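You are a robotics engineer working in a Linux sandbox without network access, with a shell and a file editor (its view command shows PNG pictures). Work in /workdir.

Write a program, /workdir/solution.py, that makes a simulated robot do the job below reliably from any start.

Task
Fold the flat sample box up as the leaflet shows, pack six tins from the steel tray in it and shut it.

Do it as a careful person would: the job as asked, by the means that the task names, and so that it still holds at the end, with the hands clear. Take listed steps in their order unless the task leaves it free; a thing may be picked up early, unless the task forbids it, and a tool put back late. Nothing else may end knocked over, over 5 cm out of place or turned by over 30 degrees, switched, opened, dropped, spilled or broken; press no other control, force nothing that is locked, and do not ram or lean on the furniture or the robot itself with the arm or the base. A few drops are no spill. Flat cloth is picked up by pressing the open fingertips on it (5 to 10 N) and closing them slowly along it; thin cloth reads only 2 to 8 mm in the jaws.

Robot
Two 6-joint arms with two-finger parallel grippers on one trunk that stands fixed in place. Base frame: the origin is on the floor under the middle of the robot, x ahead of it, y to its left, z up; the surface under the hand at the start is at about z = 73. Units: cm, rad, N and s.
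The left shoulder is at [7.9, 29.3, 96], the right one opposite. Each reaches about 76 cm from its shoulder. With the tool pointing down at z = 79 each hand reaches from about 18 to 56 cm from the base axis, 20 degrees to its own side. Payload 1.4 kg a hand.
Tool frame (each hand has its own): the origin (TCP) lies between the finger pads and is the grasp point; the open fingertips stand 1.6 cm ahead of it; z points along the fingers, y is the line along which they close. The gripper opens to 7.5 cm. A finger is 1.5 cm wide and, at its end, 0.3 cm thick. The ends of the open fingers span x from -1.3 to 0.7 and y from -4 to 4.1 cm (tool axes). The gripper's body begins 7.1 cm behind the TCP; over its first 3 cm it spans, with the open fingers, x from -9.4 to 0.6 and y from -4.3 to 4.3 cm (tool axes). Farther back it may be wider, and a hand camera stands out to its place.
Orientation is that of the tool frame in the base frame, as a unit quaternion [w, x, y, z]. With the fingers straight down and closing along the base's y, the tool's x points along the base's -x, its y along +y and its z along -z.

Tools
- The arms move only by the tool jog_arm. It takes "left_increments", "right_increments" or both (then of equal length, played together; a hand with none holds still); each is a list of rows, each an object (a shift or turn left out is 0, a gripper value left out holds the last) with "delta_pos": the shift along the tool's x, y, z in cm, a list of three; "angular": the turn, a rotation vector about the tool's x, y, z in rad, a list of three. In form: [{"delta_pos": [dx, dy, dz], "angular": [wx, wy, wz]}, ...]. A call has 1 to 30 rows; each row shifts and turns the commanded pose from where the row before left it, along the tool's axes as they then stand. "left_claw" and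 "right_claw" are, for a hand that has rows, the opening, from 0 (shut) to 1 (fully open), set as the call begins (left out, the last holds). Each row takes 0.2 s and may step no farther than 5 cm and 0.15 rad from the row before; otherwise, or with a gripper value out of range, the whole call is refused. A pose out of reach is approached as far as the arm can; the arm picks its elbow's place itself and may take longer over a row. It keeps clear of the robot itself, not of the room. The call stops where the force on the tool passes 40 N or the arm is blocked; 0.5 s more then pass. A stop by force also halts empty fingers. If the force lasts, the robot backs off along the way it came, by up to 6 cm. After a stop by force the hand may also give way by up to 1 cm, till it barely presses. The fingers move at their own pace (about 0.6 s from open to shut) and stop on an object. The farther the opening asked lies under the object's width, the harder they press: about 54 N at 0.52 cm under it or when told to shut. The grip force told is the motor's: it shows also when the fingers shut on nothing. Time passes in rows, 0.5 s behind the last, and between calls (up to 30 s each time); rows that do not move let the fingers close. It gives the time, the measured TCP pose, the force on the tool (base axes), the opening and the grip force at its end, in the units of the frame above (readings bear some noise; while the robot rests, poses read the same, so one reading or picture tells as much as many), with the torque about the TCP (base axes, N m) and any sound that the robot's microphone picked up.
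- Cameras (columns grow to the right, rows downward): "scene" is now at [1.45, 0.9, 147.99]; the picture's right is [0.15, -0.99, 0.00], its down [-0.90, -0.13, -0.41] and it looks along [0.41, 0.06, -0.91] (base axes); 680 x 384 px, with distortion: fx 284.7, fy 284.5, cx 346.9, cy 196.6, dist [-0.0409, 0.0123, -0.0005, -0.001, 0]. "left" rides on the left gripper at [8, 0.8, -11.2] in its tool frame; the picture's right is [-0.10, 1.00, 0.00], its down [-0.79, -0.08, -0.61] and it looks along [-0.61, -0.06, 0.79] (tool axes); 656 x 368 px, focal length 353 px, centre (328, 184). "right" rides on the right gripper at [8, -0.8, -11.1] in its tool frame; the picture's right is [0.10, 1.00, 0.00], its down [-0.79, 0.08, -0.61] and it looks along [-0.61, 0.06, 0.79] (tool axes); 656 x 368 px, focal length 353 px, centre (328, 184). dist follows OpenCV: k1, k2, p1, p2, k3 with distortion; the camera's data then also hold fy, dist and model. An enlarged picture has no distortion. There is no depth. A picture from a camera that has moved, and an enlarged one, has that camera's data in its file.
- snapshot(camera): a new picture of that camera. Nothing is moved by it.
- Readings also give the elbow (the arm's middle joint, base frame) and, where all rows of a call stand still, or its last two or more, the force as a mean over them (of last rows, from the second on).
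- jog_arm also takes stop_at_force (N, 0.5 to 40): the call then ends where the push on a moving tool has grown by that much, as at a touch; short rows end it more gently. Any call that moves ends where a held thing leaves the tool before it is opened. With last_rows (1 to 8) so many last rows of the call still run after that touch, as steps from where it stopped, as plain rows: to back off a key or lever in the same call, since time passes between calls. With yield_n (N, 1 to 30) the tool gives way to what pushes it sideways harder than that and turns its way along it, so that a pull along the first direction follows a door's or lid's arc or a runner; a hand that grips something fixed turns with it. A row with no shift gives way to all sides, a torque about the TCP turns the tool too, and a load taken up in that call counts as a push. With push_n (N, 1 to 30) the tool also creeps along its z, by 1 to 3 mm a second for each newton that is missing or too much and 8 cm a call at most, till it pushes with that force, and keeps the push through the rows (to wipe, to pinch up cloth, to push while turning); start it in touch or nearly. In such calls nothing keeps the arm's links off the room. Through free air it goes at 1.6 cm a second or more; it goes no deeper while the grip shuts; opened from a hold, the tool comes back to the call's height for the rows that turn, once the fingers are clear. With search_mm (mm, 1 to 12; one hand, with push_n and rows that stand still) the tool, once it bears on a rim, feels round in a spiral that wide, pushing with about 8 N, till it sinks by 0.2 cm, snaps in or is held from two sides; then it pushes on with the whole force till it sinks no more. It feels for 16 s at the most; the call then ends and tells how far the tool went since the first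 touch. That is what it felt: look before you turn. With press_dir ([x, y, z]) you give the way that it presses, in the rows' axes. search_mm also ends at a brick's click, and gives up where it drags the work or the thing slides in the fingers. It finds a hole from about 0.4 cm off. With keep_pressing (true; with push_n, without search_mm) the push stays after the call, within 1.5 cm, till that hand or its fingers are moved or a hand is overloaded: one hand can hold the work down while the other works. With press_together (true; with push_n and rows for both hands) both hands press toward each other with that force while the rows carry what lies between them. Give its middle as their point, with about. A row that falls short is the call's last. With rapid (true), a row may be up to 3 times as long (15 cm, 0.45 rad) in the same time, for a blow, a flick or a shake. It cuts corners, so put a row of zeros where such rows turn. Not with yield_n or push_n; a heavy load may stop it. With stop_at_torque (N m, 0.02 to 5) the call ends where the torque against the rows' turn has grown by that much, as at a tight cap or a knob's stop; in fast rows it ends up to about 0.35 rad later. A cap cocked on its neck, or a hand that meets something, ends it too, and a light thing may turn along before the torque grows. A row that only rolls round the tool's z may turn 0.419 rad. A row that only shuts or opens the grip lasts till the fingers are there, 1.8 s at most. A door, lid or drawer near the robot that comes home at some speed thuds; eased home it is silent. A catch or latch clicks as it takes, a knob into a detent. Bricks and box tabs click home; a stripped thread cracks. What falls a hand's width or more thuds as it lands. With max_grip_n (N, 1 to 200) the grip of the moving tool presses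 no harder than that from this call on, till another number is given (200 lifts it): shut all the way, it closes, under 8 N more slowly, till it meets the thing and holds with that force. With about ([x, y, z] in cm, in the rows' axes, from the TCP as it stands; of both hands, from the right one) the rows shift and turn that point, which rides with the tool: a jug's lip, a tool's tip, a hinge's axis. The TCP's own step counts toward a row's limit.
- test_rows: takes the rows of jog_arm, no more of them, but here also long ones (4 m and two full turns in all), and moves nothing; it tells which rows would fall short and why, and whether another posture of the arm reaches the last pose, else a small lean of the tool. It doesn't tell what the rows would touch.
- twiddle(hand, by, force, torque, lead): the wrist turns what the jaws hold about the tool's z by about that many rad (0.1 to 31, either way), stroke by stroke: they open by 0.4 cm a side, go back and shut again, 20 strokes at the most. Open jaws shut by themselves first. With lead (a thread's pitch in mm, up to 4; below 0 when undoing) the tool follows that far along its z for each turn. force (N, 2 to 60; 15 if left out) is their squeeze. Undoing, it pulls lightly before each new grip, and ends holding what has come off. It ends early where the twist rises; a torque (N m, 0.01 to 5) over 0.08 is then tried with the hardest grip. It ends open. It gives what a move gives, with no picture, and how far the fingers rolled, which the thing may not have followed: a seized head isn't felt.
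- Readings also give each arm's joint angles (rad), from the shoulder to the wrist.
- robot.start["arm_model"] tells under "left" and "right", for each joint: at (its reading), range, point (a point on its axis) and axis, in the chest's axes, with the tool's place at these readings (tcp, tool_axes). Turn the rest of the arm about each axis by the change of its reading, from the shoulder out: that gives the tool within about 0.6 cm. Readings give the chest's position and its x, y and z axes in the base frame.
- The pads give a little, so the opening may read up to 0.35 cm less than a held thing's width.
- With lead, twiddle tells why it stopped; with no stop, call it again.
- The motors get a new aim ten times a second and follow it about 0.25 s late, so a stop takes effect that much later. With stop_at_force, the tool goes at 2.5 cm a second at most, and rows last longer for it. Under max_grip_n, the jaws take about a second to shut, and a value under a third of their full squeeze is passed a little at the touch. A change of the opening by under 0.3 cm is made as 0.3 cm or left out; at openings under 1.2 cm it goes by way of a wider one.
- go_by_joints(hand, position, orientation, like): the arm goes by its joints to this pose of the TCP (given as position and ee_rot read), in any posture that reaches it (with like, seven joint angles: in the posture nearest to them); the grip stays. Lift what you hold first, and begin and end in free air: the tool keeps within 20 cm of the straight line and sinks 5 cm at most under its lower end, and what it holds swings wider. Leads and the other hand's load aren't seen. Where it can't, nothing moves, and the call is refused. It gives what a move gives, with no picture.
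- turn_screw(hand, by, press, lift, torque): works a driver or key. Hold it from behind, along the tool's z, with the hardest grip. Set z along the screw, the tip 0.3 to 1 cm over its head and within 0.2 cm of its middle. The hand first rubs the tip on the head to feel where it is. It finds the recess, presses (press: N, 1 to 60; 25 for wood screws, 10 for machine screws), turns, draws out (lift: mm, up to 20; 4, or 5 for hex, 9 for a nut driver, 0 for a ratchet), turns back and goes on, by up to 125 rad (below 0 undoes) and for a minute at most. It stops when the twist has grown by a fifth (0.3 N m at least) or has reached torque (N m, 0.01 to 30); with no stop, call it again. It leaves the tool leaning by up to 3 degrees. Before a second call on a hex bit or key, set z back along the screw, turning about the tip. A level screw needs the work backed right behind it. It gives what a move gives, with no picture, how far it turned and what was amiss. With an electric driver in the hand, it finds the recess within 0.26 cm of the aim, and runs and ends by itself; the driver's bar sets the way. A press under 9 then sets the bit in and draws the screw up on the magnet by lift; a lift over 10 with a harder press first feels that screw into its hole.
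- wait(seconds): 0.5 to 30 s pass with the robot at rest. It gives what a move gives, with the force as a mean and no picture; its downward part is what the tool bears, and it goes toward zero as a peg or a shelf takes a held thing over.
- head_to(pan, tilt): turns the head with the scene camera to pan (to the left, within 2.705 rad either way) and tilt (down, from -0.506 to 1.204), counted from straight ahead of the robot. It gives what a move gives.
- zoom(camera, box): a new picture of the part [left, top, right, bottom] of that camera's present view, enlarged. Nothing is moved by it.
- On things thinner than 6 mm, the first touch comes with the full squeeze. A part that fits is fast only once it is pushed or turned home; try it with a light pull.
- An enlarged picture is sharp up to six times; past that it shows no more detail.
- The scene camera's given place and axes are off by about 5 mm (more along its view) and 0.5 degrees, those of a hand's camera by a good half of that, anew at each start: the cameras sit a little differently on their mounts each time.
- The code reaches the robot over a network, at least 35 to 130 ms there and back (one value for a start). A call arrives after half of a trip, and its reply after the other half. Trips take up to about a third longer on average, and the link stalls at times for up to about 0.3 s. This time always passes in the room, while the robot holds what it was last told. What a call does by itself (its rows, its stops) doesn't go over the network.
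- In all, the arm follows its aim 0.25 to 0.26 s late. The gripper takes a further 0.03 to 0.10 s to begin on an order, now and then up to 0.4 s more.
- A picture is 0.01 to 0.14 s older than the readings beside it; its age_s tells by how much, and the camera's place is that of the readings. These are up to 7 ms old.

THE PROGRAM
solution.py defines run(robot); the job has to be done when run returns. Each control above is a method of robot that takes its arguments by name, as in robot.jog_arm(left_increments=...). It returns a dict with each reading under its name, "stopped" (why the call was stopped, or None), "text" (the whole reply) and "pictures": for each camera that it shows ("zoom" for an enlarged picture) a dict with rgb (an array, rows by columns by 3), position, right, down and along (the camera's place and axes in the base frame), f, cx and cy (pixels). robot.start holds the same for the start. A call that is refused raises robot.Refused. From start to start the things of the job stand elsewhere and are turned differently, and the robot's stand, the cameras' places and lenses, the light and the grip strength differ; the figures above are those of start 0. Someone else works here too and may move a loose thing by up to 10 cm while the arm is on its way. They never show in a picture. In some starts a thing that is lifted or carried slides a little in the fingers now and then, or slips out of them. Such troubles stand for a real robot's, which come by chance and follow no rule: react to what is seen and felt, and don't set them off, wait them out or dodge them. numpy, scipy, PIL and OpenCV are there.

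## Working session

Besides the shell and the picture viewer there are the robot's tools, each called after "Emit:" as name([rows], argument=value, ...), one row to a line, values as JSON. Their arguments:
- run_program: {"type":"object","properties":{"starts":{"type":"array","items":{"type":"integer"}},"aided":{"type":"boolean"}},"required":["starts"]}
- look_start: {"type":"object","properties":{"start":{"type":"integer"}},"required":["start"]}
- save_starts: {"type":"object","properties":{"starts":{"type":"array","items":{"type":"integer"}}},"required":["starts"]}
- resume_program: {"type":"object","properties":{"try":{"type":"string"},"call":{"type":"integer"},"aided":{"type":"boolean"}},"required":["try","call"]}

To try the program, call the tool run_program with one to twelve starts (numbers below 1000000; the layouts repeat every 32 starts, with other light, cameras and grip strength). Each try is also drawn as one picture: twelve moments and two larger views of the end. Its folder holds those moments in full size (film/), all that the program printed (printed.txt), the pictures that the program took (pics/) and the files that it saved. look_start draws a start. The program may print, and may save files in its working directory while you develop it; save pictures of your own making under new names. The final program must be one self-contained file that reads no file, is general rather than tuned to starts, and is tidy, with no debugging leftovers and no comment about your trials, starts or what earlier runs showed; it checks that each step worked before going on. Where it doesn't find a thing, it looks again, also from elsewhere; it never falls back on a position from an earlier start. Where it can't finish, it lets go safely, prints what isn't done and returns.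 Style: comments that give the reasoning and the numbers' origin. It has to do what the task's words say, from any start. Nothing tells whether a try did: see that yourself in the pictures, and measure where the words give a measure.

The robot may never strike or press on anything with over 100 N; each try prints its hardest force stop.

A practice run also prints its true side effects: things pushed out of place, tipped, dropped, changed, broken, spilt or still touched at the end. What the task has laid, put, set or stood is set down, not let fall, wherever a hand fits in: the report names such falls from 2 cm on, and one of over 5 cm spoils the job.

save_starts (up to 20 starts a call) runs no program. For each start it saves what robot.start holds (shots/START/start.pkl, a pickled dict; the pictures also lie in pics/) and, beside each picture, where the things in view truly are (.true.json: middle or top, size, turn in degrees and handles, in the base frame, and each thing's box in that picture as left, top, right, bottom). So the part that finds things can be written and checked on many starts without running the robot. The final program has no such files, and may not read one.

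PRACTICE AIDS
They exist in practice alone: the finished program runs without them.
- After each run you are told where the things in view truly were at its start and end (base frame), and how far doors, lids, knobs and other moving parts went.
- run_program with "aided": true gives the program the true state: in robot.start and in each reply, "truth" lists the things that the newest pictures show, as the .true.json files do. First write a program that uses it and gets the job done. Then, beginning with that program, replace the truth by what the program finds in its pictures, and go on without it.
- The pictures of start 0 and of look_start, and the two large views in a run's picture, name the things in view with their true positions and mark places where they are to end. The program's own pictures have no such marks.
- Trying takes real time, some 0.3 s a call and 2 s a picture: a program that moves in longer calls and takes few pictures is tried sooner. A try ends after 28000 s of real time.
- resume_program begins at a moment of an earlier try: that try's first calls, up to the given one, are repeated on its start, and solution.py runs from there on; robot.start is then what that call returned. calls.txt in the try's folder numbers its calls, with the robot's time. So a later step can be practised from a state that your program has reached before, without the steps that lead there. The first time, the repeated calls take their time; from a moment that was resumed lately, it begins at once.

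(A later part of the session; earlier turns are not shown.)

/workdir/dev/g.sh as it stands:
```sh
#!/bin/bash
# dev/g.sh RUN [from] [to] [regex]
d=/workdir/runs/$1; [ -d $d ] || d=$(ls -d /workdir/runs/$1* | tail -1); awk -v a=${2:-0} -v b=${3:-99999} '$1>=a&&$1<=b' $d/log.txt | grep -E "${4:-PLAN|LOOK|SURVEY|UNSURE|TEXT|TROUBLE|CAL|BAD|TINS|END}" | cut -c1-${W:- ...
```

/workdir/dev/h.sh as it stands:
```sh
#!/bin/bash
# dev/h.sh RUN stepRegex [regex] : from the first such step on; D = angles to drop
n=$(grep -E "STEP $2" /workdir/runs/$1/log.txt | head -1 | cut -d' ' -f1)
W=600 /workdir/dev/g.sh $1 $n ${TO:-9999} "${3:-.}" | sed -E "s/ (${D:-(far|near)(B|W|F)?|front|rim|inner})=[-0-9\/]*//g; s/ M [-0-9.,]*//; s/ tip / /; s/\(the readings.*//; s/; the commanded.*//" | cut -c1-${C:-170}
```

```bash
cd /workdir; cat dev/src/e_zroom.py dev/src/d_arm.py
```

```text
# ---------------------------------------------------------------- keeping clear
def finger_section(z):
    """A finger's slanted edge (x) and its thickness at this z."""
    zs, slanted, _, thick = np.array(FINGER[::-1]).T
    return np.interp(z, zs, slanted), np.interp(z, zs, thick)


def build_balls():
    """Balls that cover the hand: x, y, z, radius, room to keep, and which jaw carries them (or 0)."""
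    balls = []
    for z in (1.45, 0.9, 0.3, -0.4, -1.2, -2.1, -3.1, -4.3, -5.6):
        slanted, thick = finger_section(z)
        radius = thick / 2
        for x in np.linspace(slanted + radius, 0.7 - radius, 2 + int((0.7 - slanted) / max(1.0, thick))):
            balls += [(x, side * radius, z, radius, 0.25 + 0.05 * (1.6 - z), side) for side in (1, -1)]
    balls += [(x, y, -8.3, 1.9, 0.8, 0) for x in (-7.6, -5.3, -3.1, -0.9) for y in (-3, 0, 3)]
    balls += [(-4.4, 0, -12.5, 3.4, 1.2, 0), (-4.4, 0, -16.6, 4.3, 1.5, 0), (8.1, 0, -12.4, 3.5, 1.2, 0),
              (1, 0, -13.5, 1.7, 1.2, 0), (4, 0, -13.5, 1.7, 1.2, 0)]
    return np.array(balls)


HAND_BALLS = build_balls()
LINK_RADII = np.array([6, 6, 6, 6.5, 5.5, 5, 5, 5, 5])
RADII = np.r_[HAND_BALLS[:, 3], LINK_RADII]
KEEP = np.r_[HAND_BALLS[:, 4], np.full(len(LINK_RADII), 1.5)]
ON_FINGER = np.r_[HAND_BALLS[:, 5] != 0, np.zeros(len(LINK_RADII), bool)]
AT_TIP = np.r_[HAND_BALLS[:, 2] > 0, np.zeros(len(LINK_RADII), bool)]
ON_HAND = np.arange(len(RADII)) < len(HAND_BALLS)
# The robot stops its arms well short of each other and of its body; test_rows tells by how much.
APART = RADII + np.r_[np.where(HAND_BALLS[:-5, 5] != 0, 1.25, 1.5), 1.25, 3.5, 1, 1, 1, np.full(len(LINK_RADII), 2.1)]
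BULKY = (RADII > 0.7) | (np.r_[HAND_BALLS[:, 2], LINK_RADII * 0] > 1)
PLATE_FRONT, PLATE_TOP = 16.5, 91  # of the plate that carries the arms
BODY_MARGIN = 1.7
ROBOT_BODY = [Slab([(-20, -52), (PLATE_FRONT, -52), (PLATE_FRONT, 52), (-20, 52)], 82.5, PLATE_TOP),
              Slab([(-8, -8), (8, -8), (8, 8), (-8, 8)], 0, 160)]  # the trunk and the head's mast


def arm_balls(hand, poses, q, opening):
    """The centres of the balls that cover hand and arm, for any number of poses."""
    local = HAND_BALLS[:, :3] + np.outer(HAND_BALLS[:, 5], Y) * opening / 2
    on_hand = np.einsum("...ij,nj->...ni", poses[..., :3, :3], local) + poses[..., None, :3, 3]
    out = np.stack([np.cos(q[..., 0]), SIGN[hand] * np.sin(q[..., 0]), 0 * q[..., 0]], -1)
    shoulder = arm_base(hand) + SHOULDER_OUT * out + SHOULDER_Z * Z
    lean, slope = q[..., 1:2], q[..., 1:2] + q[..., 2:3] - FOREARM_BEND
    elbow = shoulder + UPPER_ARM * (np.sin(lean) * out + np.cos(lean) * Z)
    wrist = elbow + FOREARM * (np.sin(slope) * out + np.cos(slope) * Z)
    links = [shoulder + t * (elbow - shoulder) for t in (0.25, 0.5, 0.75, 1)] + [elbow + t * (wrist - elbow) for t in np.linspace(0.2, 1, 5)]
    return np.concatenate([on_hand, np.stack(links, -2)], -2)


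class Stage:
    """One moment of a move: the jaws' opening, the panels' places, what the fingers may touch, and the other arm's balls."""

    def __init__(self, opening, frames, touched=(), other=None):
        self.opening, self.frames, self.touched, self.other = opening, frames, touched, other


BEST_PLACE = (41, -21, 6)  # x, y and yaw at which the arms' kinematics allow every step


class Room:
    """The table's front edge and the things that stand about."""

    def __init__(self):
        self.put_edge(0)
        self.offsets = dict.fromkeys(HANDS, np.zeros(6))  # of the arms' joints
        self.leniency = 0.0  # how much of the room to keep from the card is waived
        self.tray, self.tray_parts, self.standing = None, [], []
        self.loose = []  # the middles of the tins that are yet to be packed
        self.packed = []  # and of those that are, in the box frame

    def put_edge(self, edge):
        self.edge, self.table = edge, Slab([(edge, -150), (200, -150), (200, 150), (edge, 150)], 0, TABLE_Z)

    def put_tray(self, pose):
        """The tray measures 24 by 16 cm, and its rim is 1.2 cm high."""
        def slab(x, y, height):
            return Slab(apply(pose, box_corners(x, y, (0,))[[0, 1, 3, 2]])[:, :2], TABLE_Z, TABLE_Z + height)

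        self.tray, self.tray_parts = pose, [slab((-12, 12), (-8, 8), TRAY_FLOOR)]
        for s in (1, -1):
            self.tray_parts += [slab((11.6 * s, 12 * s), (-8, 8), 1.2), slab((-12, 12), (7.6 * s, 8 * s), 1.2)]

    def obstacles(self):
        return [*self.standing, *self.tray_parts, *map(Drum, self.loose)]

    def margin(self, frames):
        """By how much the box would lie safely on the table like this, and clear of the other things."""
        outline = place_cuts(frames, np.arange(0, len(CUT_PANEL), 4))[0]
        floor = apply(frames["floor"], [[0, 0, 0], [0, -6, 0]])  # the lid draws the weight 6 cm back
        return min(floor[0, 0] - self.edge - 6, floor[1, 0] - self.edge - 3, *(slab.distance(outline).min() for slab in self.obstacles()))

    def places(self, yaws):
        """Poses for the box on the table, beginning with those where both hands reach it best."""
        grid = np.array(list(product(np.arange(36.5, 51, 1.5), np.arange(-31.5, 0, 1.5), yaws)))
        away = np.linalg.norm((grid - BEST_PLACE) / [2, 2.5, 9], axis=1)
        return [frame(rot(Z * rad(yaw)), [x, y, TABLE_Z]) for x, y, yaw in grid[np.argsort(away)]]

    def reach(self, hand, poses):
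        return arm_angles(hand, poses, self.offsets[hand])

    def clearance(self, hand, poses, q, stage):
        """The least room to spare round the arm at each of these poses, in cm."""
        balls = arm_balls(hand, poses, q, stage.opening)
        gaps = np.where(ON_FINGER & ("table" in stage.touched), 9, self.table.distance(balls))
        for slab in self.obstacles():
            gaps = np.minimum(gaps, slab.distance(balls))
        for middle in self.packed:
            gap = Drum(apply(stage.frames["floor"], middle)).distance(balls)
            gaps = np.minimum(gaps, np.where(AT_TIP & ("tin" in stage.touched), 9, gap))
        for slab in ROBOT_BODY:
            gaps = np.minimum(gaps, np.where(ON_HAND, slab.distance(balls) - BODY_MARGIN, 99))
        for name, panel in NET.items():
            gap = panel.distance(apply(inverse(stage.frames[name]), balls)) + self.leniency
            gaps = np.minimum(gaps, np.where(ON_FINGER & (name in stage.touched), 9, gap))
        least = (gaps - RADII - KEEP).min(1)
        if stage.other is not None and len(poses):
            theirs = stage.other.reshape(-1, len(RADII), 3)[:, BULKY]
            apart = cdist(balls[:, BULKY].reshape(-1, 3), theirs.reshape(-1, 3)) - np.tile(APART[BULKY], len(theirs))
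            least = np.minimum(least, (apart.min(1).reshape(len(poses), -1) - APART[BULKY]).min(1))
        return least

    def spare(self, hand, poses, stages):
        """For each candidate's poses (one per stage): the least room to spare, in cm.

        A twentieth of a radian to a joint's limit counts as a centimetre.
        """
        q, room = self.reach(hand, poses)
        steady = np.abs(np.diff(q, axis=1)).max((1, 2), initial=0) < 2.5
        spare = np.where(steady, 20 * room.min(1) - 1, -9.0)
        for k, stage in enumerate(stages):
            live = np.flatnonzero(spare > 0)
            spare[live] = np.minimum(spare[live], self.clearance(hand, poses[live, k], q[live, k], stage))
        return spare


def leanings(tilts, bearings=12, rolls=12):
    """Tool orientations: each tilt from straight down, toward every bearing, at every roll."""
    down = np.diag([-1.0, 1, -1])
    return np.array([rot(rad(tilt) * np.array([np.cos(b), np.sin(b), 0])) @ rot(Z * roll) @ down
                     for tilt in tilts for b in np.linspace(0, 2 * np.pi, bearings if tilt else 1, endpoint=False)
                     for roll in np.linspace(0, 2 * np.pi, rolls, endpoint=False)])


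def slant(turns):
    return np.arccos(-turns[..., 2, 2].clip(-1, 1))


def frames_of(turns, places):
    poses = np.zeros(np.broadcast_shapes(turns.shape[:-2], np.shape(places)[:-1]) + (4, 4))
    poses[..., :3, :3], poses[..., :3, 3], poses[..., 3, 3] = turns, places, 1
    return poses


def finger_edges(opening, sides=(1, -1)):
    """Points along the four long edges of the fingers, in the tool frame."""
    z = np.arange(1.6, -6.2, -0.25)
    slanted, thick = finger_section(z)
    return np.vstack([np.column_stack([x, side * (opening / 2 + y), z])
                      for side in sides for x in (slanted, 0 * z + 0.7) for y in (0 * z, thick)])


def touching(turns, place, name, point, face, opening=0.0, sides=(1, -1)):
    """Tool poses with the fingertips at a point of a panel, drawn back till they just touch it.

    Place is the panel's frame, and face is 1 for its upper face and -1 for its underside.
    Also gives how far up the finger the touch may come, if angles are off by 5 degrees.
    """
    tip = np.array([0, np.mean(sides) * (opening / 2 + 0.14), TIP])
    local = finger_edges(opening, sides) - tip
    edges = local @ np.swapaxes(place[:3, :3].T @ turns, 1, 2) + [*point, 0]
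    depths = np.where(NET[name].outside(edges) < 0, -face * edges[..., 2], -9)
    up = -local[(depths - 0.09 * local[:, 2]).argmax(1), 2]
    seat = np.array([*point, CARD * (face > 0)]) + np.outer(face * np.maximum(depths.max(1), 0), Z)
    return frames_of(turns, apply(place, seat) - turns @ tip), up


# ---------------------------------------------------------------- the arms
# Link sizes (cm) and joint ranges (rad) are those of robot.start["arm_model"].
# The left arm is the mirror image of the right one.
SIGN = {"left": -1, "right": 1}
SHOULDER_OUT, SHOULDER_Z, UPPER_ARM, FOREARM, FOREARM_BEND, WRIST_LINK = 2.0, 96.0, 26.4, 25.22, 0.2403, 7.39
WRIST_TO_TCP = np.array([4.41, 0.0, 16.63])
JOINT_LOW = np.array([-2.583, -1.536, 0.035, -1.536, 0.035, -2.059])
JOINT_HIGH = np.array([3.019, 2.059, 3.054, 1.536, 3.107, 2.059])
MID_RANGE = (JOINT_LOW + JOINT_HIGH) / 2


def arm_base(hand):
    return np.array([6.0, -30.0 * SIGN[hand], 0.0])


def arm_chain(hand, q):
    """The tool's pose for six joint angles, and each joint's point and axis."""
    s = SIGN[hand]
    plane = rot(Z * s * q[0])
    out, across = plane[:, 0], plane[:, 1]
    points = [arm_base(hand), arm_base(hand) + SHOULDER_OUT * out + SHOULDER_Z * Z]
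    for length, slope in ((UPPER_ARM, q[1]), (FOREARM, q[1] + q[2] - FOREARM_BEND), (WRIST_LINK, sum(q[1:4]))):
        points.append(points[-1] + length * (np.sin(slope) * out + np.cos(slope) * Z))
    wrist = plane @ rot(Y * sum(q[1:4])) @ rot(X * s * (q[4] - np.pi / 2))
    r = wrist @ rot(Z * s * q[5])
    joint_axes = [s * Z, across, across, across, s * wrist[:, 0], s * wrist[:, 2]]
    return frame(r, points[-1] + r @ WRIST_TO_TCP), np.array(points + points[-1:]), np.array(joint_axes)


def arm_angles(hand, poses, offset=np.zeros(6)):
    """Elbow-up joint angles for tool poses (any number), and the room left to the nearest joint limit.

    The limits also hold for the joints' readings, which are less than the angles by the offset.
    An elbow bent by less than 0.35 rad counts as at its limit: the robot's reckoning of force fails there.
    """
    s = SIGN[hand]
    r = poses[..., :3, :3]
    wrist = poses[..., :3, 3] - r @ WRIST_TO_TCP - arm_base(hand)
    bearing = np.arctan2(wrist[..., 1], wrist[..., 0])
    c, n = np.cos(bearing)[..., None], np.sin(bearing)[..., None]
    out, across = c * r[..., 0, :] + n * r[..., 1, :], c * r[..., 1, :] - n * r[..., 0, :]
    pitch = np.arctan2(out[..., 2], r[..., 2, 2]) % (2 * np.pi)
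    far = np.hypot(wrist[..., 0], wrist[..., 1]) - SHOULDER_OUT - WRIST_LINK * np.sin(pitch)
    up = wrist[..., 2] - SHOULDER_Z - WRIST_LINK * np.cos(pitch)
    cosine = (far ** 2 + up ** 2 - UPPER_ARM ** 2 - FOREARM ** 2) / (2 * UPPER_ARM * FOREARM)
    bend = np.arccos(np.clip(cosine, -1, 1))
    lean = np.arctan2(far, up) - np.arctan2(FOREARM * np.sin(bend), UPPER_ARM + FOREARM * np.cos(bend))
    q = np.stack([s * bearing, lean, bend + FOREARM_BEND, pitch - lean - bend - FOREARM_BEND,
                  np.pi / 2 - s * np.arcsin(np.clip(across[..., 2], -1, 1)),
                  s * np.arctan2(across[..., 0], across[..., 1])], -1)
    room = np.minimum(q - JOINT_LOW - np.maximum(offset, 0), JOINT_HIGH + np.minimum(offset, 0) - q).min(-1)
    return q, np.minimum(room, np.where(cosine < 1, 0.5 * (bend - max(offset[2], 0)) - 0.125, -0.2 - 3 * (cosine - 1)))


# The hand in its tool frame, from the robot's description and its outline in the
# hand cameras. A finger's cross sections: z, x from, x to, thickness.
FINGER = ((1.6, -0.6, 0.7, 0.28), (-1.4, -4.1, 0.7, 0.8), (-6.2, -9.4, 0.7, 2.5))
TIP, OPEN = 1.6, 7.5  # the fingertips' lead over the TCP, and the widest opening


def box_corners(x, y, z):
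    return np.array([[a, b, c] for a in x for b in y for c in z], float)


def finger_pieces(opening):
    """The corners of each finger's two convex halves."""
    pieces = []
    for side in (1, -1):
        rings = [box_corners((x0, x1), side * (opening / 2 + np.array([0, thick])), (z,)) for z, x0, x1, thick in FINGER]
        pieces += [np.vstack(rings[:2]), np.vstack(rings[1:])]
    return pieces


def hand_pieces(opening):
    half = max(4.6, opening / 2 + 2.6)
    return finger_pieces(opening) + [box_corners((-9.4, 0.9), (-half, half), (-6.4, -10.1))]


WRIST_PIECES = [box_corners((-7.6, -1.2), (-3.2, 3.2), (-10, -20)),  # the gripper's motor
                box_corners((5.5, 10.8), (-3, 3), (-10, -14.8)),  # the camera
                box_corners((-2, 7), (-1.3, 1.3), (-12, -15))]  # its stalk


def link_piece(a, b, radius):
    return np.vstack([p + box_corners(*[(-radius, radius)] * 3) * 0.85 for p in (a, b)])


def arm_pieces(hand, q, opening):
    """Convex pieces that cover the whole arm, in the base frame."""
    tool, points, _ = arm_chain(hand, q)
    links = [link_piece(a, b, r) for a, b, r in zip(points[1:4], points[2:5], (6, 5, 4.5))]
    return [apply(tool, piece) for piece in hand_pieces(opening) + WRIST_PIECES] + links


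def sag(hand, q):
    """How far the joints give under the arm's weight, beyond their mean (degrees).

    Hand-camera views of a known object give 0.25 and 0.6 degrees per N m at the
    elbow and the wrist; the masses (kg) need only be rough for that.
    """
    tool, points, joint_axes = arm_chain(hand, q)
    loads = ((1.0, (points[2] + points[3]) / 2), (0.4, points[4]), (0.8, apply(tool, [-3.5, 0, -10])))
    torque = [sum(0.0981 * m * joint_axes[j] @ np.cross(at - points[j], -Z) for m, at in loads[j - 2:]) for j in (2, 3)]
    return np.array([0, 0, 0.25 * (torque[0] - 4.0), 0.6 * (torque[1] - 0.7), 0, 0])
```

```bash
cd /workdir; cat dev/src/g_eyes.py; cat dev/off.py; cat dev/lab2.py
```

```text
HEAD_POSES = [(-0.2, 1.1), (0.25, 1.0), (-0.55, 0.95)]  # pan and tilt; the first shows box and tray alike
TIN_COUNT = 6
# The lid's wings come down to 8.7 cm from the middle and its flap to v = 5.9. These spots
# keep about a centimetre from them and between the tins, and more between the rows for a finger.
SPOTS = np.array([[u, v, CARD + TIN_HEIGHT / 2] for v in (-3.3, 2.6) for u in (5.55, 0, -5.55)])
CLEAR_LID = 0.55  # the score from which a round patch is taken for a tin
CLEARLY = 6  # the lead in score by which one reading of a picture must beat another


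class Eyes(Rig):
    """Looks that tell where things are and what a step has done to the card."""

    def __init__(self, robot):
        super().__init__(robot)
        self.shapes = [{}]  # what the creases may have become since the last look, the likeliest first
        self.calibrated, self.worked = set(), set()  # hands and creases
        self.random = np.random.default_rng(0)
        self.head = None
        self.first_sight = None  # the head's first view, and the box's pose in it
        self.world.put_box(frame(rot(Z * rad(BEST_PLACE[2])), [*BEST_PLACE[:2], TABLE_Z]), 20)  # that is: anywhere

    def snap(self, camera):
        return self.masked(camera, self.call("snapshot", camera=camera)["pictures"][camera])

    def zoom(self, wide, points):
        """An enlarged part of the head's view that shows these points."""
        pixels = wide.project(points, self.world.camera(wide))
        low, high = np.clip([pixels.min(0) - 12, pixels.max(0) + 12], 0, wide.size)
        return self.masked("scene", self.call("zoom", camera="scene", box=[*map(int, low), *map(int, high)])["pictures"]["zoom"])

    def masked(self, camera, picture):
        """A view in which the robot's plate and the tins in the box and in the hand hide the card."""
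        view = self.world.view(camera, picture)
        view.bare = view.hidden.copy()
        if camera == "scene":
            view.hide(box_corners((5, PLATE_FRONT), (-45, 45), (PLATE_TOP,)), self.world.camera(view), grow=2)
        tins = [apply(self.world.box(), middle) for middle in self.room.packed]
        for middle in tins + [apply(self.world.tool(hand), TIN_GRIP) for hand in self.carrying]:
            view.hide(Drum(middle).corners(), self.world.camera(view), grow=4)
        return view

    def expect(self, shape, *others):
        """The creases are about to be bent. They may end in this shape, short of it, beyond it or in one of the others."""
        now = self.world.angles()
        self.worked.update(shape)
        count = 1 + int(max(abs(angle - now[name]) for name, angle in shape.items()) / 15)
        self.shapes = [{name: now[name] + share * (angle - now[name]) for name, angle in shape.items()}
                       for share in (*np.linspace(1, 0, count + 1), 1 + 1 / count)] + list(others)

    def weigh(self, view, worlds):
        """The world that explains a view best, and whether it does so clearly. In a tie the first wins."""
        fits = [world.fit(view) for world in worlds]
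        fits[0].score += CLEARLY / 2
        best = max(fits, key=lambda fit: fit.score)
        return best, not any(fit.differs(best) and fit.score > best.score - CLEARLY for fit in fits)

    def check(self, hand):
        """Just before a touch: place the box anew by this hand's camera, so that the arm's errors cancel."""
        view, box = self.snap(hand), self.world.box()
        usual, slack, nudged = (self.world.supposing({}, box, shift, wander=1.5) for shift in (0.6, 0.3, 2.0))
        fit = usual.fit(view)
        if not fit.sure:  # the arm may be farther off than usual, or the box, unless it is held
            slack.doubt(hand + "_play", SLACK)
            others = [world.fit(view) for world in ([slack] if self.held else [slack, nudged])]
            fit = max(fit, *others, key=lambda fit: (fit.good, fit.score))
        if fit.good:
            self.world = fit.world
            moved, turned = gap_between(box, self.world.box())
            if moved > 2.5 or turned > rad(7):
                raise Trouble("the box has moved")
            return view
        # Some views show few edges; then it must do that the green is about where it should be.
        card, wrong = self.world.silhouette(view)
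        if wrong > (0.3 if self.held else 0.15) * card + 6:
            raise Trouble("the box is not as it was")
        return view

    def look(self, hand):
        """See what a step has done: by this hand's camera if that leaves no doubt, else by the head's."""
        fit, clear = self.weigh(self.snap(hand), [self.world.supposing(shape, self.world.box(), 1.0) for shape in self.shapes])
        if fit.good and clear:
            self.world, self.shapes = fit.world, [{}]
        else:
            self.survey()

    def survey(self):
        """With both hands out of the way, find the box and all else anew by the head's camera."""
        for hand in HANDS:
            self.park(hand)
        found = False
        for pan, tilt in HEAD_POSES:
            if self.head != (pan, tilt):
                self.call("head_to", pan=pan, tilt=tilt)
                self.head = pan, tilt
                self.world.doubt("scene_mount", [0.1] * 6)
            wide = self.snap("scene")
            close = self.place_box(wide)
            if close:
                found = True
                self.room.standing = find_standing(wide, self.world.camera(wide), self.world.frames()) or self.room.standing
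                # The edge is sought before the box comes near it, but with all that is known of the camera by now.
                first, box = self.first_sight = self.first_sight or (wide, self.world.box())
                self.room.put_edge(find_table_edge(first, self.world.camera(first), box))
                if self.count_tins(wide, close) >= TIN_COUNT:
                    return
        if not found:
            raise Trouble("the box is not to be seen")

    def place_box(self, wide):
        """Find the box by its outline, then its pose and shape by its edges in an enlarged view. Gives that view, or None."""
        before = self.world
        placed = [find_box(wide, before.camera(wide), {**before.angles(), **shape}, before.box(), np.arange(-64, 65, 4))
                  for shape in self.shapes]
        worlds = [before.supposing(shape, pose, 0.8) for shape, (pose, _) in zip(self.shapes, placed)]
        areas = np.array([area for _, area in placed])
        self.world = worlds[areas.argmax()]
        likely = [world for world, area in zip(worlds, areas) if area >= areas.max() - 0.12 * abs(areas.max())]
        close = self.zoom(wide, np.vstack([place_cuts(world.frames(), slice(None))[0] for world in likely]))
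        fit = self.weigh(close, worlds)[0]
        for name in sorted(self.worked):  # a crease whose panels aren't where they should be may stand at any angle
            if fit.doubts(name):
                others = [fit.world.supposing({name: angle}, fit.world.box()).fit(close) for angle in range(-10, 141, 15)]
                best = max(others, key=lambda other: other.score)
                fit = best if best.score > fit.score + CLEARLY else fit
        self.world = fit.world if fit.good else before
        if not fit.good:
            return None
        self.shapes = [{}]
        return close

    def count_tins(self, wide, close):
        """Note which tins are packed, which are loose, and where the tray stands. Gives their number."""
        box, room = self.world.box(), self.room
        if self.world.angles()["back"] > 20:  # the raised lid hides them, and they are all in by then
            return TIN_COUNT

        def outside(at):
            return NET["floor"].outside(apply(inverse(box), at))

        def free(at):  # the leaflet's white may look like a label
            return outside(at) > 0 and all(slab.outside(at) > 3 for slab in room.standing)

        def search(view, height, points, margin, pitch):
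            corner = np.min(points, 0)[:2] - margin
            return find_tins(view, self.world.camera(view), TABLE_Z + height + TIN_HEIGHT, corner, np.max(points, 0)[:2] + margin - corner, pitch)

        def tidy(at):
            """A tin must leave room for the wings and the flap and, till the last is in, for its neighbours."""
            spot = SPOTS[cdist([at], SPOTS).argmin()] if tins else np.clip(at, SPOTS.min(0), SPOTS.max(0))
            return np.all(np.abs(spot - at)[:2] < [1.15, 1.3])

        found = [(at, score) for at, score in search(close, CARD, apply(box, SPOTS), 6, 0.12) if outside(at) < -1.8]
        # The wide view misses tins in shadow, so the tray and the places where tins stood are enlarged in any case.
        rough = [*([] if room.tray is None else apply(room.tray, TRAY_SLOTS)), *room.loose]
        margin = 6 if rough and self.head == HEAD_POSES[0] else 16  # the tins on the tray stand up to 15 cm apart
        rough = list(filter(free, rough + [at for at, _ in search(wide, TRAY_FLOOR, [[room.edge, -60], [75, 50]], 0, 0.2)]))
        while rough:
            near = np.linalg.norm(np.subtract(rough, rough[0]), axis=1) < 20
            group, rough = np.array(rough)[near], list(np.array(rough)[~near])
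            view = self.zoom(wide, np.vstack([group + margin * way for way in (X, -X, Y, -Y)]))
            found += [(at, score) for at, score in search(view, TRAY_FLOOR, group, margin + 3, 0.12)
                      if free(at) and all(np.linalg.norm(at - other) > 3 for other, _ in found)]
        found = [at for at, score in sorted(found, key=lambda entry: -entry[1])[:TIN_COUNT] if score > CLEAR_LID]
        tins, inside = [at for at in found if outside(at) > 0], [apply(inverse(box), at) for at in found if outside(at) < 0]
        tray, count = find_tray(tins, room.tray)
        if count > max(1, len(tins) - 2):
            room.put_tray(tray)
        on_tray = [bool(room.tray_parts) and room.tray_parts[0].outside(at) < 0 for at in tins]
        tins = [at if on else at - TRAY_FLOOR * Z for at, on in zip(tins, on_tray)]
        # A tin that was felt in the jaws till it stood in the box is there, even if shadow hides it.
        unseen = [old for old in room.packed if all(np.linalg.norm(old - at) > 3 for at in inside)]
        room.packed = list(filter(tidy, inside)) + unseen[:TIN_COUNT - len(found)]
        room.loose = tins + [apply(box, at) for at in inside if not tidy(at)]
        return len(room.packed) + len(room.loose)

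    def calibrate(self, hand):
        """Learn an arm's and its camera's errors from three views of the box, as unlike as the arm allows."""
        turns, seen = leanings((0, 18, 36), 8, 12), []
        targets = apply(self.world.box(), [[0, 0, 0], [-6, 6, 0], [-6, -6, 0]])
        poses = frames_of(turns, targets[:, None] - turns @ apply(LENS[hand], 29 * Z)).reshape(-1, 4, 4)
        q, room = arm_angles(hand, poses)
        keep = (room > 0.25) & (poses[:, 2, 3] > TABLE_Z + 11)  # till then the tips may be 2.5 cm off
        poses, q = poses[keep], q[keep] * [1, 1, 1, 1, 1, 0.6]
        clear = self.room.spare(hand, poses[:, None], [Stage(OPEN, self.world.frames(), other=self.balls(OTHER[hand]))]) > 1.5
        poses, q, before = poses[clear], q[clear], self.world
        for _ in range(min(3, len(poses))):
            merit = cdist(q, seen).min(1) if seen else -np.abs(q[:, 5]) / 2
            k = np.argmax(merit - 0.8 * slant(poses[:, :3, :3]) + self.random.uniform(0, 0.15, len(q)))
            self.travel(hand, poses[k], OPEN)
            view, world = self.snap(hand), self.world
            # The errors may be beyond one fit's reach, so it begins from several guesses.
            guesses = self.random.multivariate_normal(world.x, world.cov, 8)
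            fit = max((world.fit(view, guess) for guess in (world.x, *guesses)), key=lambda fit: fit.score)
            if not fit.good or len(fit.found) < 0.75 * len(fit.expected):
                self.world = before
                raise Trouble(f"the {hand} hand's camera does not see the box as the head's did")
            self.world = fit.world
            seen.append(q[k])
        self.room.offsets[hand] = rad(self.world.x[SLOT[hand + "_offset"]])
        self.calibrated.add(hand)

    def approach(self, hand, place, opening):
        """Take a hand to a pose given in the box frame, with the other out of the way unless it holds, and look from there."""
        if OTHER[hand] not in self.held:
            self.park(OTHER[hand])
        self.unhold(hand)
        if hand not in self.calibrated:
            self.calibrate(hand)
        self.travel(hand, self.world.box() @ place, opening)
        self.check(hand)
# offline: load a job state. usage: exec(open('/workdir/dev/off.py').read()); s=load('058_start11',321)
import sys,pickle,types,os,glob
os.chdir('/tmp')
src=''.join(open(f).read() for f in sorted(glob.glob('/workdir/dev/src/*.py')))+open('/workdir/dev/lab2.py').read()
exec(src,globals())
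Job.setbacks=0;Job.whim=np.zeros(6)
def load(run,call):
    d,what,edge=pickle.loads(pickle.load(open('/workdir/runs/%s/snap.pkl'%run,'rb'))[call])
    s=Job.__new__(Job);s.top_bent=False;s.__dict__.update(d);return s
def worst(s,hand,pose,stage):
    q=arm_angles(hand,pose)[0];b=arm_balls(hand,pose,q,stage.opening);out=[]
    for name,p in NET.items():
        g=np.where(ON_FINGER&(name in stage.touched),9,p.distance(apply(inverse(stage.frames[name]),b)))-RADII-KEEP;out.append((round(g.min(),2),name,int(g.argmin())))
    for name,sl in [('thing',k) for k in s.room.obstacles()]+[('table',s.room.table),('plate',ROBOT_BODY[0])]:
        g=sl.distance(b)-RADII-KEEP
        if name=='plate': g=np.where(ON_HAND,g,99)
        if name=='table' and 'table' in stage.touched: g=np.where(ON_FINGER,9,g)
        out.append((round(g.min(),2),name,int(g.argmin())))
    return [(float(a),n,(np.round(HAND_BALLS[k,[0,2,5]],1).tolist() if k<len(HAND_BALLS) else 'link')) for a,n,k in sorted(out)[:2]]
def why(s,n=3,holder=False):
    old=s.choose
    def choose(hand,poses,stages,cost,batch=250):
        r=old(hand,poses,stages,cost,batch)
        if holder or stages[0].other is None:
            q,room=s.room.reach(hand,poses);ok=np.flatnonzero(room.min(1)>0.05);print(hand,'reachable',len(ok),'of',len(poses),'result',r)
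            if not len(ok): k=room.min(1).argmax();print('   best room',room[k].round(2),'q',q[k,room[k].argmin()].round(2))
            for i in ok[np.argsort(cost[ok])[:n]]:
                sp=np.array([s.room.spare(hand,poses[[i]][:,[j]],[st])[0] for j,st in enumerate(stages)]);j=sp.argmin()
                print('  ',i,round(cost[i],2),np.round(poses[i,1,:3,2],2),np.round(poses[i,1,:3,0],2),np.round(sp,1),j,worst(s,hand,poses[i,j],stages[j]))
        return r
    s.choose=choose
def at(run,call):
    L=pickle.load(open('/workdir/runs/%s/looks.pkl'%run,'rb'))
    l=[l for l in L if l[0]==call][0];s=Job.__new__(Job);s.__dict__.update(pickle.loads(l[3]));return s
def look_at(run,call):
    "state before the look at this call, and its view"
    d='/workdir/runs/%s/'%run;L=pickle.load(open(d+'looks.pkl','rb'))
    pics=sorted(glob.glob(d+'pics/*.png'),key=lambda f:int(os.path.basename(f).split('_')[0]));pics=[p for p in pics if int(os.path.basename(p).split('_')[0])>0]
    k=[i for i,l in enumerate(L) if l[0]==call][0];n,cam,pic,st,T=L[k]
    s=Job.__new__(Job);s.__dict__.update(pickle.loads(st));img=cv2.imread(pics[k])
    return s,s.masked(cam,dict(pic,rgb=img[...,::-1].copy())),img,T
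def draw(s,view,img,world=None,col=(0,0,255)):
    w=world or s.world;idx,px,_=visible_cuts(view,w.camera(view),w.frames())
    for p in px: cv2.circle(img,tuple(map(int,p)),2,col,-1)
    return img
def fs(f): return '%s%d/%d w%d/%d s%d '%('' if f.good else 'BAD ',len(f.found),len(f.expected),f.wrong,f.card,f.score)+' '.join('%s=%.0f'%(sh(k),v) for k,v in f.world.angles().items() if k in ('back','lid','flap'))
def sil(s,view,img,world=None):
    w=world or s.world;pose,frames=w.camera(view),w.frames()
    px=np.mgrid[4:view.size[0]:8,4:view.size[1]:8].reshape(2,-1).T;px=px[view.shows(px)]
    card=np.isfinite(first_panel_hit(frames,pose[:3,3],view.onto_plane(px,pose,TABLE_Z)));g=view.green(px[None])[0]
    img=np.clip(255*(img/255.)**0.6,0,255).astype(np.uint8)
    for p,c,k in zip(px,card,g):
        if c!=k: cv2.circle(img,tuple(map(int,p)),2,(0,0,255) if c else (255,0,0),-1)
    return img

import pickle,time,base64,zlib,traceback
np.set_printoptions(precision=2,suppress=True,linewidth=250)
SHORT={'right side':'near','left side':'far','right front ear':'near front ear','right back ear':'near back ear','left front ear':'far front ear','left back ear':'far back ear','front wall':'front','wall top':'rim','inner wall':'inner','back wall':'back','lid':'lid','lid flap':'flap','right lid wing':'near wing','left lid wing':'far wing'}
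LOG=open('log.txt','w');NC=[0];SNAP={};LOOKS=[];TRUTH={};T0=time.time();STEP=[0]
def log(*a): print(NC[0],*a,file=LOG,flush=True)
def ff(v,n=1): return ','.join('%.*f'%(n,x) for x in np.ravel(v))
def sh(k): return k.replace(' front ear','F').replace(' back ear','B').replace(' wing','W')
def wrap(cls,name):
    def deco(f):
        old=getattr(cls,name);setattr(cls,name,lambda s,*a,**k:f(old,s,*a,**k))
    return deco
def state(s): return {k:v for k,v in s.__dict__.items() if k not in('robot','last','first_sight') and not callable(v)}
@wrap(Rig,'call')
def _(old,s,name,**kw):
    try: r=old(s,name,**kw)
    finally: NC[0]+=1
    if r.get('truth') and r.get('pictures'):
        tr=r['truth'];TRUTH['a']={SHORT.get(t['name'][16:],t['name']):t['now'] for t in tr if 'now' in t}
        for t in tr:
            if t['name']=='flat sample box': TRUTH['b']=[*t['centre'][:2],(t['yaw']+360)%360-180]
    ex=[l for l in r['text'].split('\n') if l and not l.startswith(('left_','right_','chest','head','t:')) and 'allow a turn' not in l and 'so far' not in l]
    if ex and (name=='jog_arm' or 'heard' in r['text']): log('TEXT',ex)
    return r
@wrap(Rig,'play')
def _(old,s,paths,speed,*a,**kw):
    try: return old(s,paths,speed,*a,**kw)
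    finally:
        for h in paths:
            r=s.last;B=s.world.box();T=inverse(B)@s.world.tool(h);R=B[:3,:3]
            log(h[0],'tip',ff(apply(T,TIP*Z)),'z',ff(T[:3,2],2),'e',ff((read_pose(r,h)[:3,3]-s.aim[h][:3,3])@R),'F',ff(np.array(r[h+'_wrist_force'])@R,0),'M',ff(np.array(r[h+'_moment'])@R,2),'w',r[h+'_grip_width'],round(r[h+'_gripper_force']))
FITS=[]
@wrap(World,'fit')
def _(old,s,*a,**k):
    f=old(s,*a,**k);FITS.append(f);return f
@wrap(Eyes,'masked')
def _(old,s,camera,picture):
    LOOKS.append((NC[0],camera,{k:v for k,v in picture.items() if k!='rgb'},pickle.dumps(state(s)),dict(TRUTH)));return old(s,camera,picture)
def tell(s,tag):
    w=s.world;a=w.angles();t=TRUTH.get('a',{});f=[f for f in FITS if f.world is w] or FITS[-1:]
    rv=[g.score for g in FITS if f and g.differs(f[-1])]
    log(tag,*['%s%d/%d w%d/%d s%d%s'%('' if f.good else 'BAD ',len(f.found),len(f.expected),f.wrong,f.card,f.score,' r%d'%max(rv) if rv else '') for f in f[-1:]],'box',ff(w.x[SLOT['box']][[0,1,5]]),ff(TRUTH.get('b',[])),
        ' '.join('%s=%.0f%s'%(sh(k),a[k],'/%.0f'%t[k] if k in t else '') for k in a if abs(a[k])>1.5 or abs(t.get(k,0))>1.5));FITS.clear()
def told(name,tag):
    @wrap(Eyes,name)
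    def _(old,s,*a,**k):
        if FITS and name=='place_box': tell(s,'UNSURE')
        try: return old(s,*a,**k)
        finally:
            if FITS: tell(s,tag+' '+(a[0][0] if isinstance(a[0],str) else ''))
told('check','check');told('look','LOOK');told('place_box','SURVEY');told('calibrate','CAL')
@wrap(Eyes,'count_tins')
def _(old,s,*a):
    n=old(s,*a);r=s.room
    log('TINS',n,'edge %.1f'%r.edge,'tray',None if r.tray is None else ff([*r.tray[:2,3],deg(yaw_of(r.tray))%180],0),'stand',[ff([*k.outline.min(0),*k.outline.max(0)],0) for k in r.standing],'loose',len(r.loose),'packed',[ff(p[:2]) for p in r.packed]);return n
def say(p):
    if isinstance(p,Pinch): return '%s %s along %s flip %d skew %d back %.1f top %.0f'%(p.name,p.hand,p.along,p.flip,p.skew,p.back,p.top)
    if isinstance(p,Push): return '%s m%.1f z %s'%(p.hand,p.merit,ff(p.poses[1][:3,2]))
    if isinstance(p,np.ndarray): return 'at '+ff(p[:3,3],0)+' z '+ff(p[:3,2]) if p.ndim==2 else ff(p)
    if isinstance(p,list): return ' '.join('%s:%s'%(ff(q[0][:2],0),''.join(sorted({k[0][0] for k in q[1]}))) for q in p)
    return ' | '.join(map(say,p)) if isinstance(p,tuple) else str(p)
@wrap(Hands,'arrange')
def _(old,s,planner):
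    p=old(s,planner);log('PLAN',say(p));return p
for nm in('drag','slide'):
    @wrap(Hands,nm)
    def _(old,s,h,p,goal,nm=nm):
        log('PLAN',nm,h,say(p),'to',ff([*goal[:2,3],deg(yaw_of(goal))]));return old(s,h,p,goal)
@wrap(Packer,'take_tin')
def _(old,s,tin,h,pick):
    log('PLAN take',h,ff(tin),'z',ff(pick[:3,2],2),'y',ff(pick[:3,1],2));r=old(s,tin,h,pick);log('TAKEN',ff(r,2));return r
@wrap(Packer,'tins_near')
def _(old,s,view,middle,reach,*k):
    r=old(s,view,middle,reach,*k);log('SEEN',reach,[ff(a-middle,2) for a in r]);return r
@wrap(Packer,'set_tin')
def _(old,s,h,inside,spot,place):
    log('PLAN set',h,ff(spot),'z',ff(place[:3,2],2),'y',ff(place[:3,1],2));old(s,h,inside,spot,place);log('SET',ff(s.room.packed[-1],2))
@wrap(Job,'pursue')
def _(old,s,what,attempt,*a):
    def att():
        SNAP[NC[0]]=pickle.dumps((state(s),what,s.first_sight and s.room.edge));log('STEP',what,'t=%d real=%d'%(s.last['t'],time.time()-T0))
        if len(SNAP)%5==0: dump()
        if time.time()-T0>CAP: raise Unfinished('time cap')
        try: attempt()
        except Trouble as e: log('TROUBLE',e,[f.name for f in traceback.extract_tb(e.__traceback__) if f.name not in('_','<lambda>','att')]);raise
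    if STOP and what.startswith(STOP): raise Unfinished('stop')
    return old(s,what,att,*a)
STOP=None;CAP=3900
def dump(): pickle.dump(SNAP,open('snap.pkl','wb'));pickle.dump(LOOKS,open('looks.pkl','wb'))
for c in (World,Room,Slab,Drum): c.__module__='solmod'
import sys,types
sys.modules['solmod']=types.ModuleType('solmod');sys.modules['solmod'].__dict__.update(World=World,Room=Room,Slab=Slab,Drum=Drum)
_run=run
def run(robot):
    if 'RESUME' in globals():
        d,what,edge=pickle.loads(zlib.decompress(base64.b64decode(RESUME[1])));NC[0]=RESUME[0]
        @wrap(Job,'__init__')
        def _(old,s,robot): old(s,robot);s.__dict__.update(d);s.first_sight=True
        @wrap(Job,'steps')
        def _(old,s):
            st=old(s);s.first_sight=None;return st[[x[0] for x in st].index(what):]
        globals()['find_table_edge']=lambda *a:edge
    try: _run(robot)
    finally: log('END real=%d'%(time.time()-T0));dump()
```

```bash
cd /workdir; C=190 dev/h.sh 068_start24 "shutting" | head -60
```

```text
776 TINS 6 edge 20.5 tray 39,20,6 stand ['59,-44,94,13'] loose 0 packed ['-0.0,2.6', '-5.3,-3.2', '-0.1,-3.3', '4.9,-2.8', '5.4,2.6', '-5.1,2.5']
776 STEP shutting the lid t=1198 real=2198
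776 PLAN right m-0.5 z 0.2,0.2,-1.0 | at -1,3,4 z 0.3,-0.6,-0.7
778 l 0.2,2.3,5.3 z 0.28,-0.60,-0.75 e 0.7,0.2,-0.5 F -3,6,3 w 0.0 43
779 l -0.5,2.2,5.6 z 0.28,-0.61,-0.74 e -0.1,0.2,-0.3 F 3,-6,-3 w 0.0 43
780 check l 82/102 w0/240 s67 box 40.9,-22.3,5.7 39.7,-23.0,5.0 flap=51
781 l -0.6,2.1,3.4 z 0.28,-0.61,-0.74 e -0.1,0.1,0.1 F -2,3,2 w 0.0 43
782 l -0.5,2.3,2.7 z 0.28,-0.61,-0.74 e -0.0,0.2,0.1 F -2,4,3 w 0.0 43
783 l -0.4,2.0,2.6 z 0.28,-0.62,-0.73 e 0.1,-0.1,0.4 F -2,5,5 w 0.0 43
784 l -0.2,1.7,2.6 z 0.28,-0.63,-0.72 e 0.2,-0.3,0.7 F -3,5,6 w 0.0 43
785 l -0.1,1.4,2.6 z 0.29,-0.64,-0.71 e 0.3,-0.6,1.0 F -1,1,7 w 0.0 43
786 l -0.7,2.1,1.5 z 0.26,-0.62,-0.74 e 3.7,-5.9,5.8 F -2,3,22 w 0.0 43
787 r 0.4,-30.9,4.4 z 0.20,0.22,-0.95 e 0.0,0.3,-0.1 F -6,7,1 w 3.44 0
788 check r 57/64 w0/199 s51 box 41.1,-22.5,5.9 39.7,-23.0,5.0 flap=52/52
789 r 0.2,-28.3,1.0 z 0.20,0.23,-0.95 e -0.2,0.3,-0.3 F 5,-6,-2 w 3.44 0
790 r 0.4,-27.2,1.8 z 0.21,0.22,-0.95 e 0.1,0.2,-0.2 F 6,-6,1 w 0.22 56
791 r 0.3,-3.0,20.6 z 0.21,-0.52,-0.83 e -0.1,0.4,-0.6 F -5,-6,-10 w 0.22 30
792 r 0.3,-3.1,21.1 z 0.20,-0.54,-0.82 e -0.2,0.7,-0.6 F -7,-5,-11 w 0.22 29
793 r 0.4,-22.3,14.1 z 0.21,0.06,-0.98 e 0.1,0.4,-0.1 F -6,3,-2 w 0.22 29
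794 r 0.5,-22.4,14.1 z 0.21,0.05,-0.98 e 0.1,0.3,-0.1 F 0,1,0 w 2.02 0
795 r 0.6,-22.6,17.9 z 0.20,0.05,-0.98 e 0.2,0.3,-0.3 F 3,-2,-1 w 2.02 0
796 l -0.6,2.3,4.7 z 0.27,-0.62,-0.73 e -0.1,-0.0,-0.3 F 2,-2,-3 w 0.0 43
798 l -4.6,61.6,23.8 z 0.01,-0.01,-1.00 e 0.2,0.3,-0.6 F 2,-0,-0 w 0.0 43
799 l -4.9,61.3,24.3 z 0.00,-0.01,-1.00 e -0.1,0.0,-0.1 F 0,0,-2 w 0.0 43
800 r -11.2,-22.3,24.2 z 0.01,0.01,-1.00 e 0.2,0.3,-0.2 F -2,3,-2 w 2.02 0
802 SURVEY  183/201 w0/532 s173 box 41.0,-22.4,6.3 39.8,-23.0,5.0 back=38/38 flap=46/46
802 TINS 6 edge 20.5 tray 39,20,6 stand ['60,-44,95,13'] loose 0 packed ['-0.0,2.6', '-5.3,-3.2', '-0.1,-3.3', '4.9,-2.8', '5.4,2.6', '-5.1,2.5']
802 STEP shutting the lid t=1250 real=2288
802 PLAN right m-0.7 z 0.5,0.7,-0.5 | at -0,8,7 z -0.1,-0.7,-0.7 | left m-0.1 z 0.3,-0.2,-1.0
803 l -0.1,6.9,9.0 z -0.06,-0.67,-0.74 e 0.2,0.0,0.2 F -6,6,2 w 0.0 43
804 check l 53/59 w0/159 s48 box 40.9,-22.3,6.4 39.8,-23.0,5.0 back=38 flap=46/46
805 l 0.2,6.8,6.6 z -0.06,-0.67,-0.74 e 0.4,-0.1,0.3 F -0,0,1 w 0.0 43
806 l 0.1,6.9,5.7 z -0.06,-0.67,-0.74 e 0.4,0.0,0.4 F 0,0,2 w 0.0 43
807 l 0.1,6.6,5.6 z -0.07,-0.68,-0.73 e 0.3,-0.2,0.9 F 1,0,4 w 0.0 44
808 l 0.0,6.5,5.3 z -0.07,-0.69,-0.72 e 0.3,-0.4,1.4 F -3,3,6 w 0.0 43
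809 l -0.0,6.7,4.8 z -0.06,-0.67,-0.74 e 0.7,-3.4,4.7 F -2,1,18 w 0.0 43
809 TROUBLE no clear way for the right hand ['shut_lid', 'close_lid', 'close', 'push', 'approach', 'travel']
810 l 0.1,6.4,5.4 z -0.07,-0.68,-0.73 e 0.1,-0.3,0.7 F -2,4,2 w 0.0 43
811 l 0.5,9.0,9.2 z -0.06,-0.67,-0.74 e 0.3,-0.2,0.1 F 1,-1,-0 w 0.0 43
812 l -4.0,60.8,24.4 z 0.00,-0.01,-1.00 e 0.1,-0.3,-0.0 F 4,0,2 w 0.0 44
814 SURVEY  180/194 w0/537 s170 r-80 box 41.0,-22.4,6.3 39.8,-23.0,6.0 back=38/38 flap=46/46
814 TINS 6 edge 20.5 tray 39,20,6 stand ['60,-44,95,13'] loose 0 packed ['-0.0,2.6', '-5.3,-3.2', '-0.1,-3.3', '4.9,-2.8', '5.4,2.6', '-5.1,2.5']
814 STEP shutting the lid t=1271 real=2322
814 PLAN right m-0.8 z 0.5,0.7,-0.5 | at -0,8,7 z -0.1,-0.7,-0.7 | left m-0.1 z 0.3,-0.2,-1.0
815 l 0.0,7.1,9.0 z -0.06,-0.67,-0.74 e 0.4,0.2,0.3 F 2,-1,0 w 0.0 43
816 check l 52/57 w0/154 s48 box 41.0,-22.4,6.5 39.8,-23.0,6.0 back=38 flap=46/46
817 l 0.2,6.9,6.6 z -0.07,-0.67,-0.74 e 0.5,0.1,0.3 F -3,4,3 w 0.0 43
818 l 0.1,6.9,5.6 z -0.07,-0.67,-0.74 e 0.4,-0.0,0.3 F -5,4,4 w 0.0 43
819 l 0.3,6.6,5.4 z -0.06,-0.68,-0.73 e 0.5,-0.2,0.7 F -0,1,4 w 0.0 43
820 l 0.2,6.4,5.3 z -0.08,-0.69,-0.72 e 0.5,-0.4,1.3 F -4,7,8 w 0.0 43
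821 l 0.2,6.8,4.8 z -0.06,-0.67,-0.74 e 1.0,-3.3,4.6 F -0,-1,15 w 0.0 42
821 TROUBLE no clear way for the right hand ['shut_lid', 'close_lid', 'close', 'push', 'approach', 'travel']
822 l 0.5,6.5,5.5 z -0.06,-0.68,-0.73 e 0.3,-0.3,0.6 F -2,1,1 w 0.0 43
823 l 1.0,9.2,9.3 z -0.05,-0.67,-0.74 e 0.5,-0.2,0.2 F 3,-4,-2 w 0.0 43
824 l -3.8,61.2,24.4 z 0.00,-0.01,-1.00 e 0.3,-0.1,-0.0 F 5,-0,1 w 0.0 43
826 SURVEY  179/193 w0/541 s169 r-84 box 41.0,-22.4,6.3 39.8,-23.0,6.0 back=38/38 flap=46/46
826 TINS 6 edge 20.5 tray 39,20,6 stand ['59,-44,94,13'] loose 0 packed ['-0.0,2.6', '-5.3,-3.2', '-0.1,-3.3', '4.9,-2.8', '5.4,2.6', '-5.1,2.5']
826 STEP shutting the lid t=1292 real=2370
826 PLAN right m-1.3 z 0.5,0.7,-0.5 | at 0,8,7 z 0.3,-0.6,-0.7 | left m-0.1 z 0.3,-0.2,-1.0
827 l 1.0,7.1,8.8 z 0.28,-0.61,-0.74 e 0.4,-0.0,0.1 F -4,6,1 w 0.0 43
```

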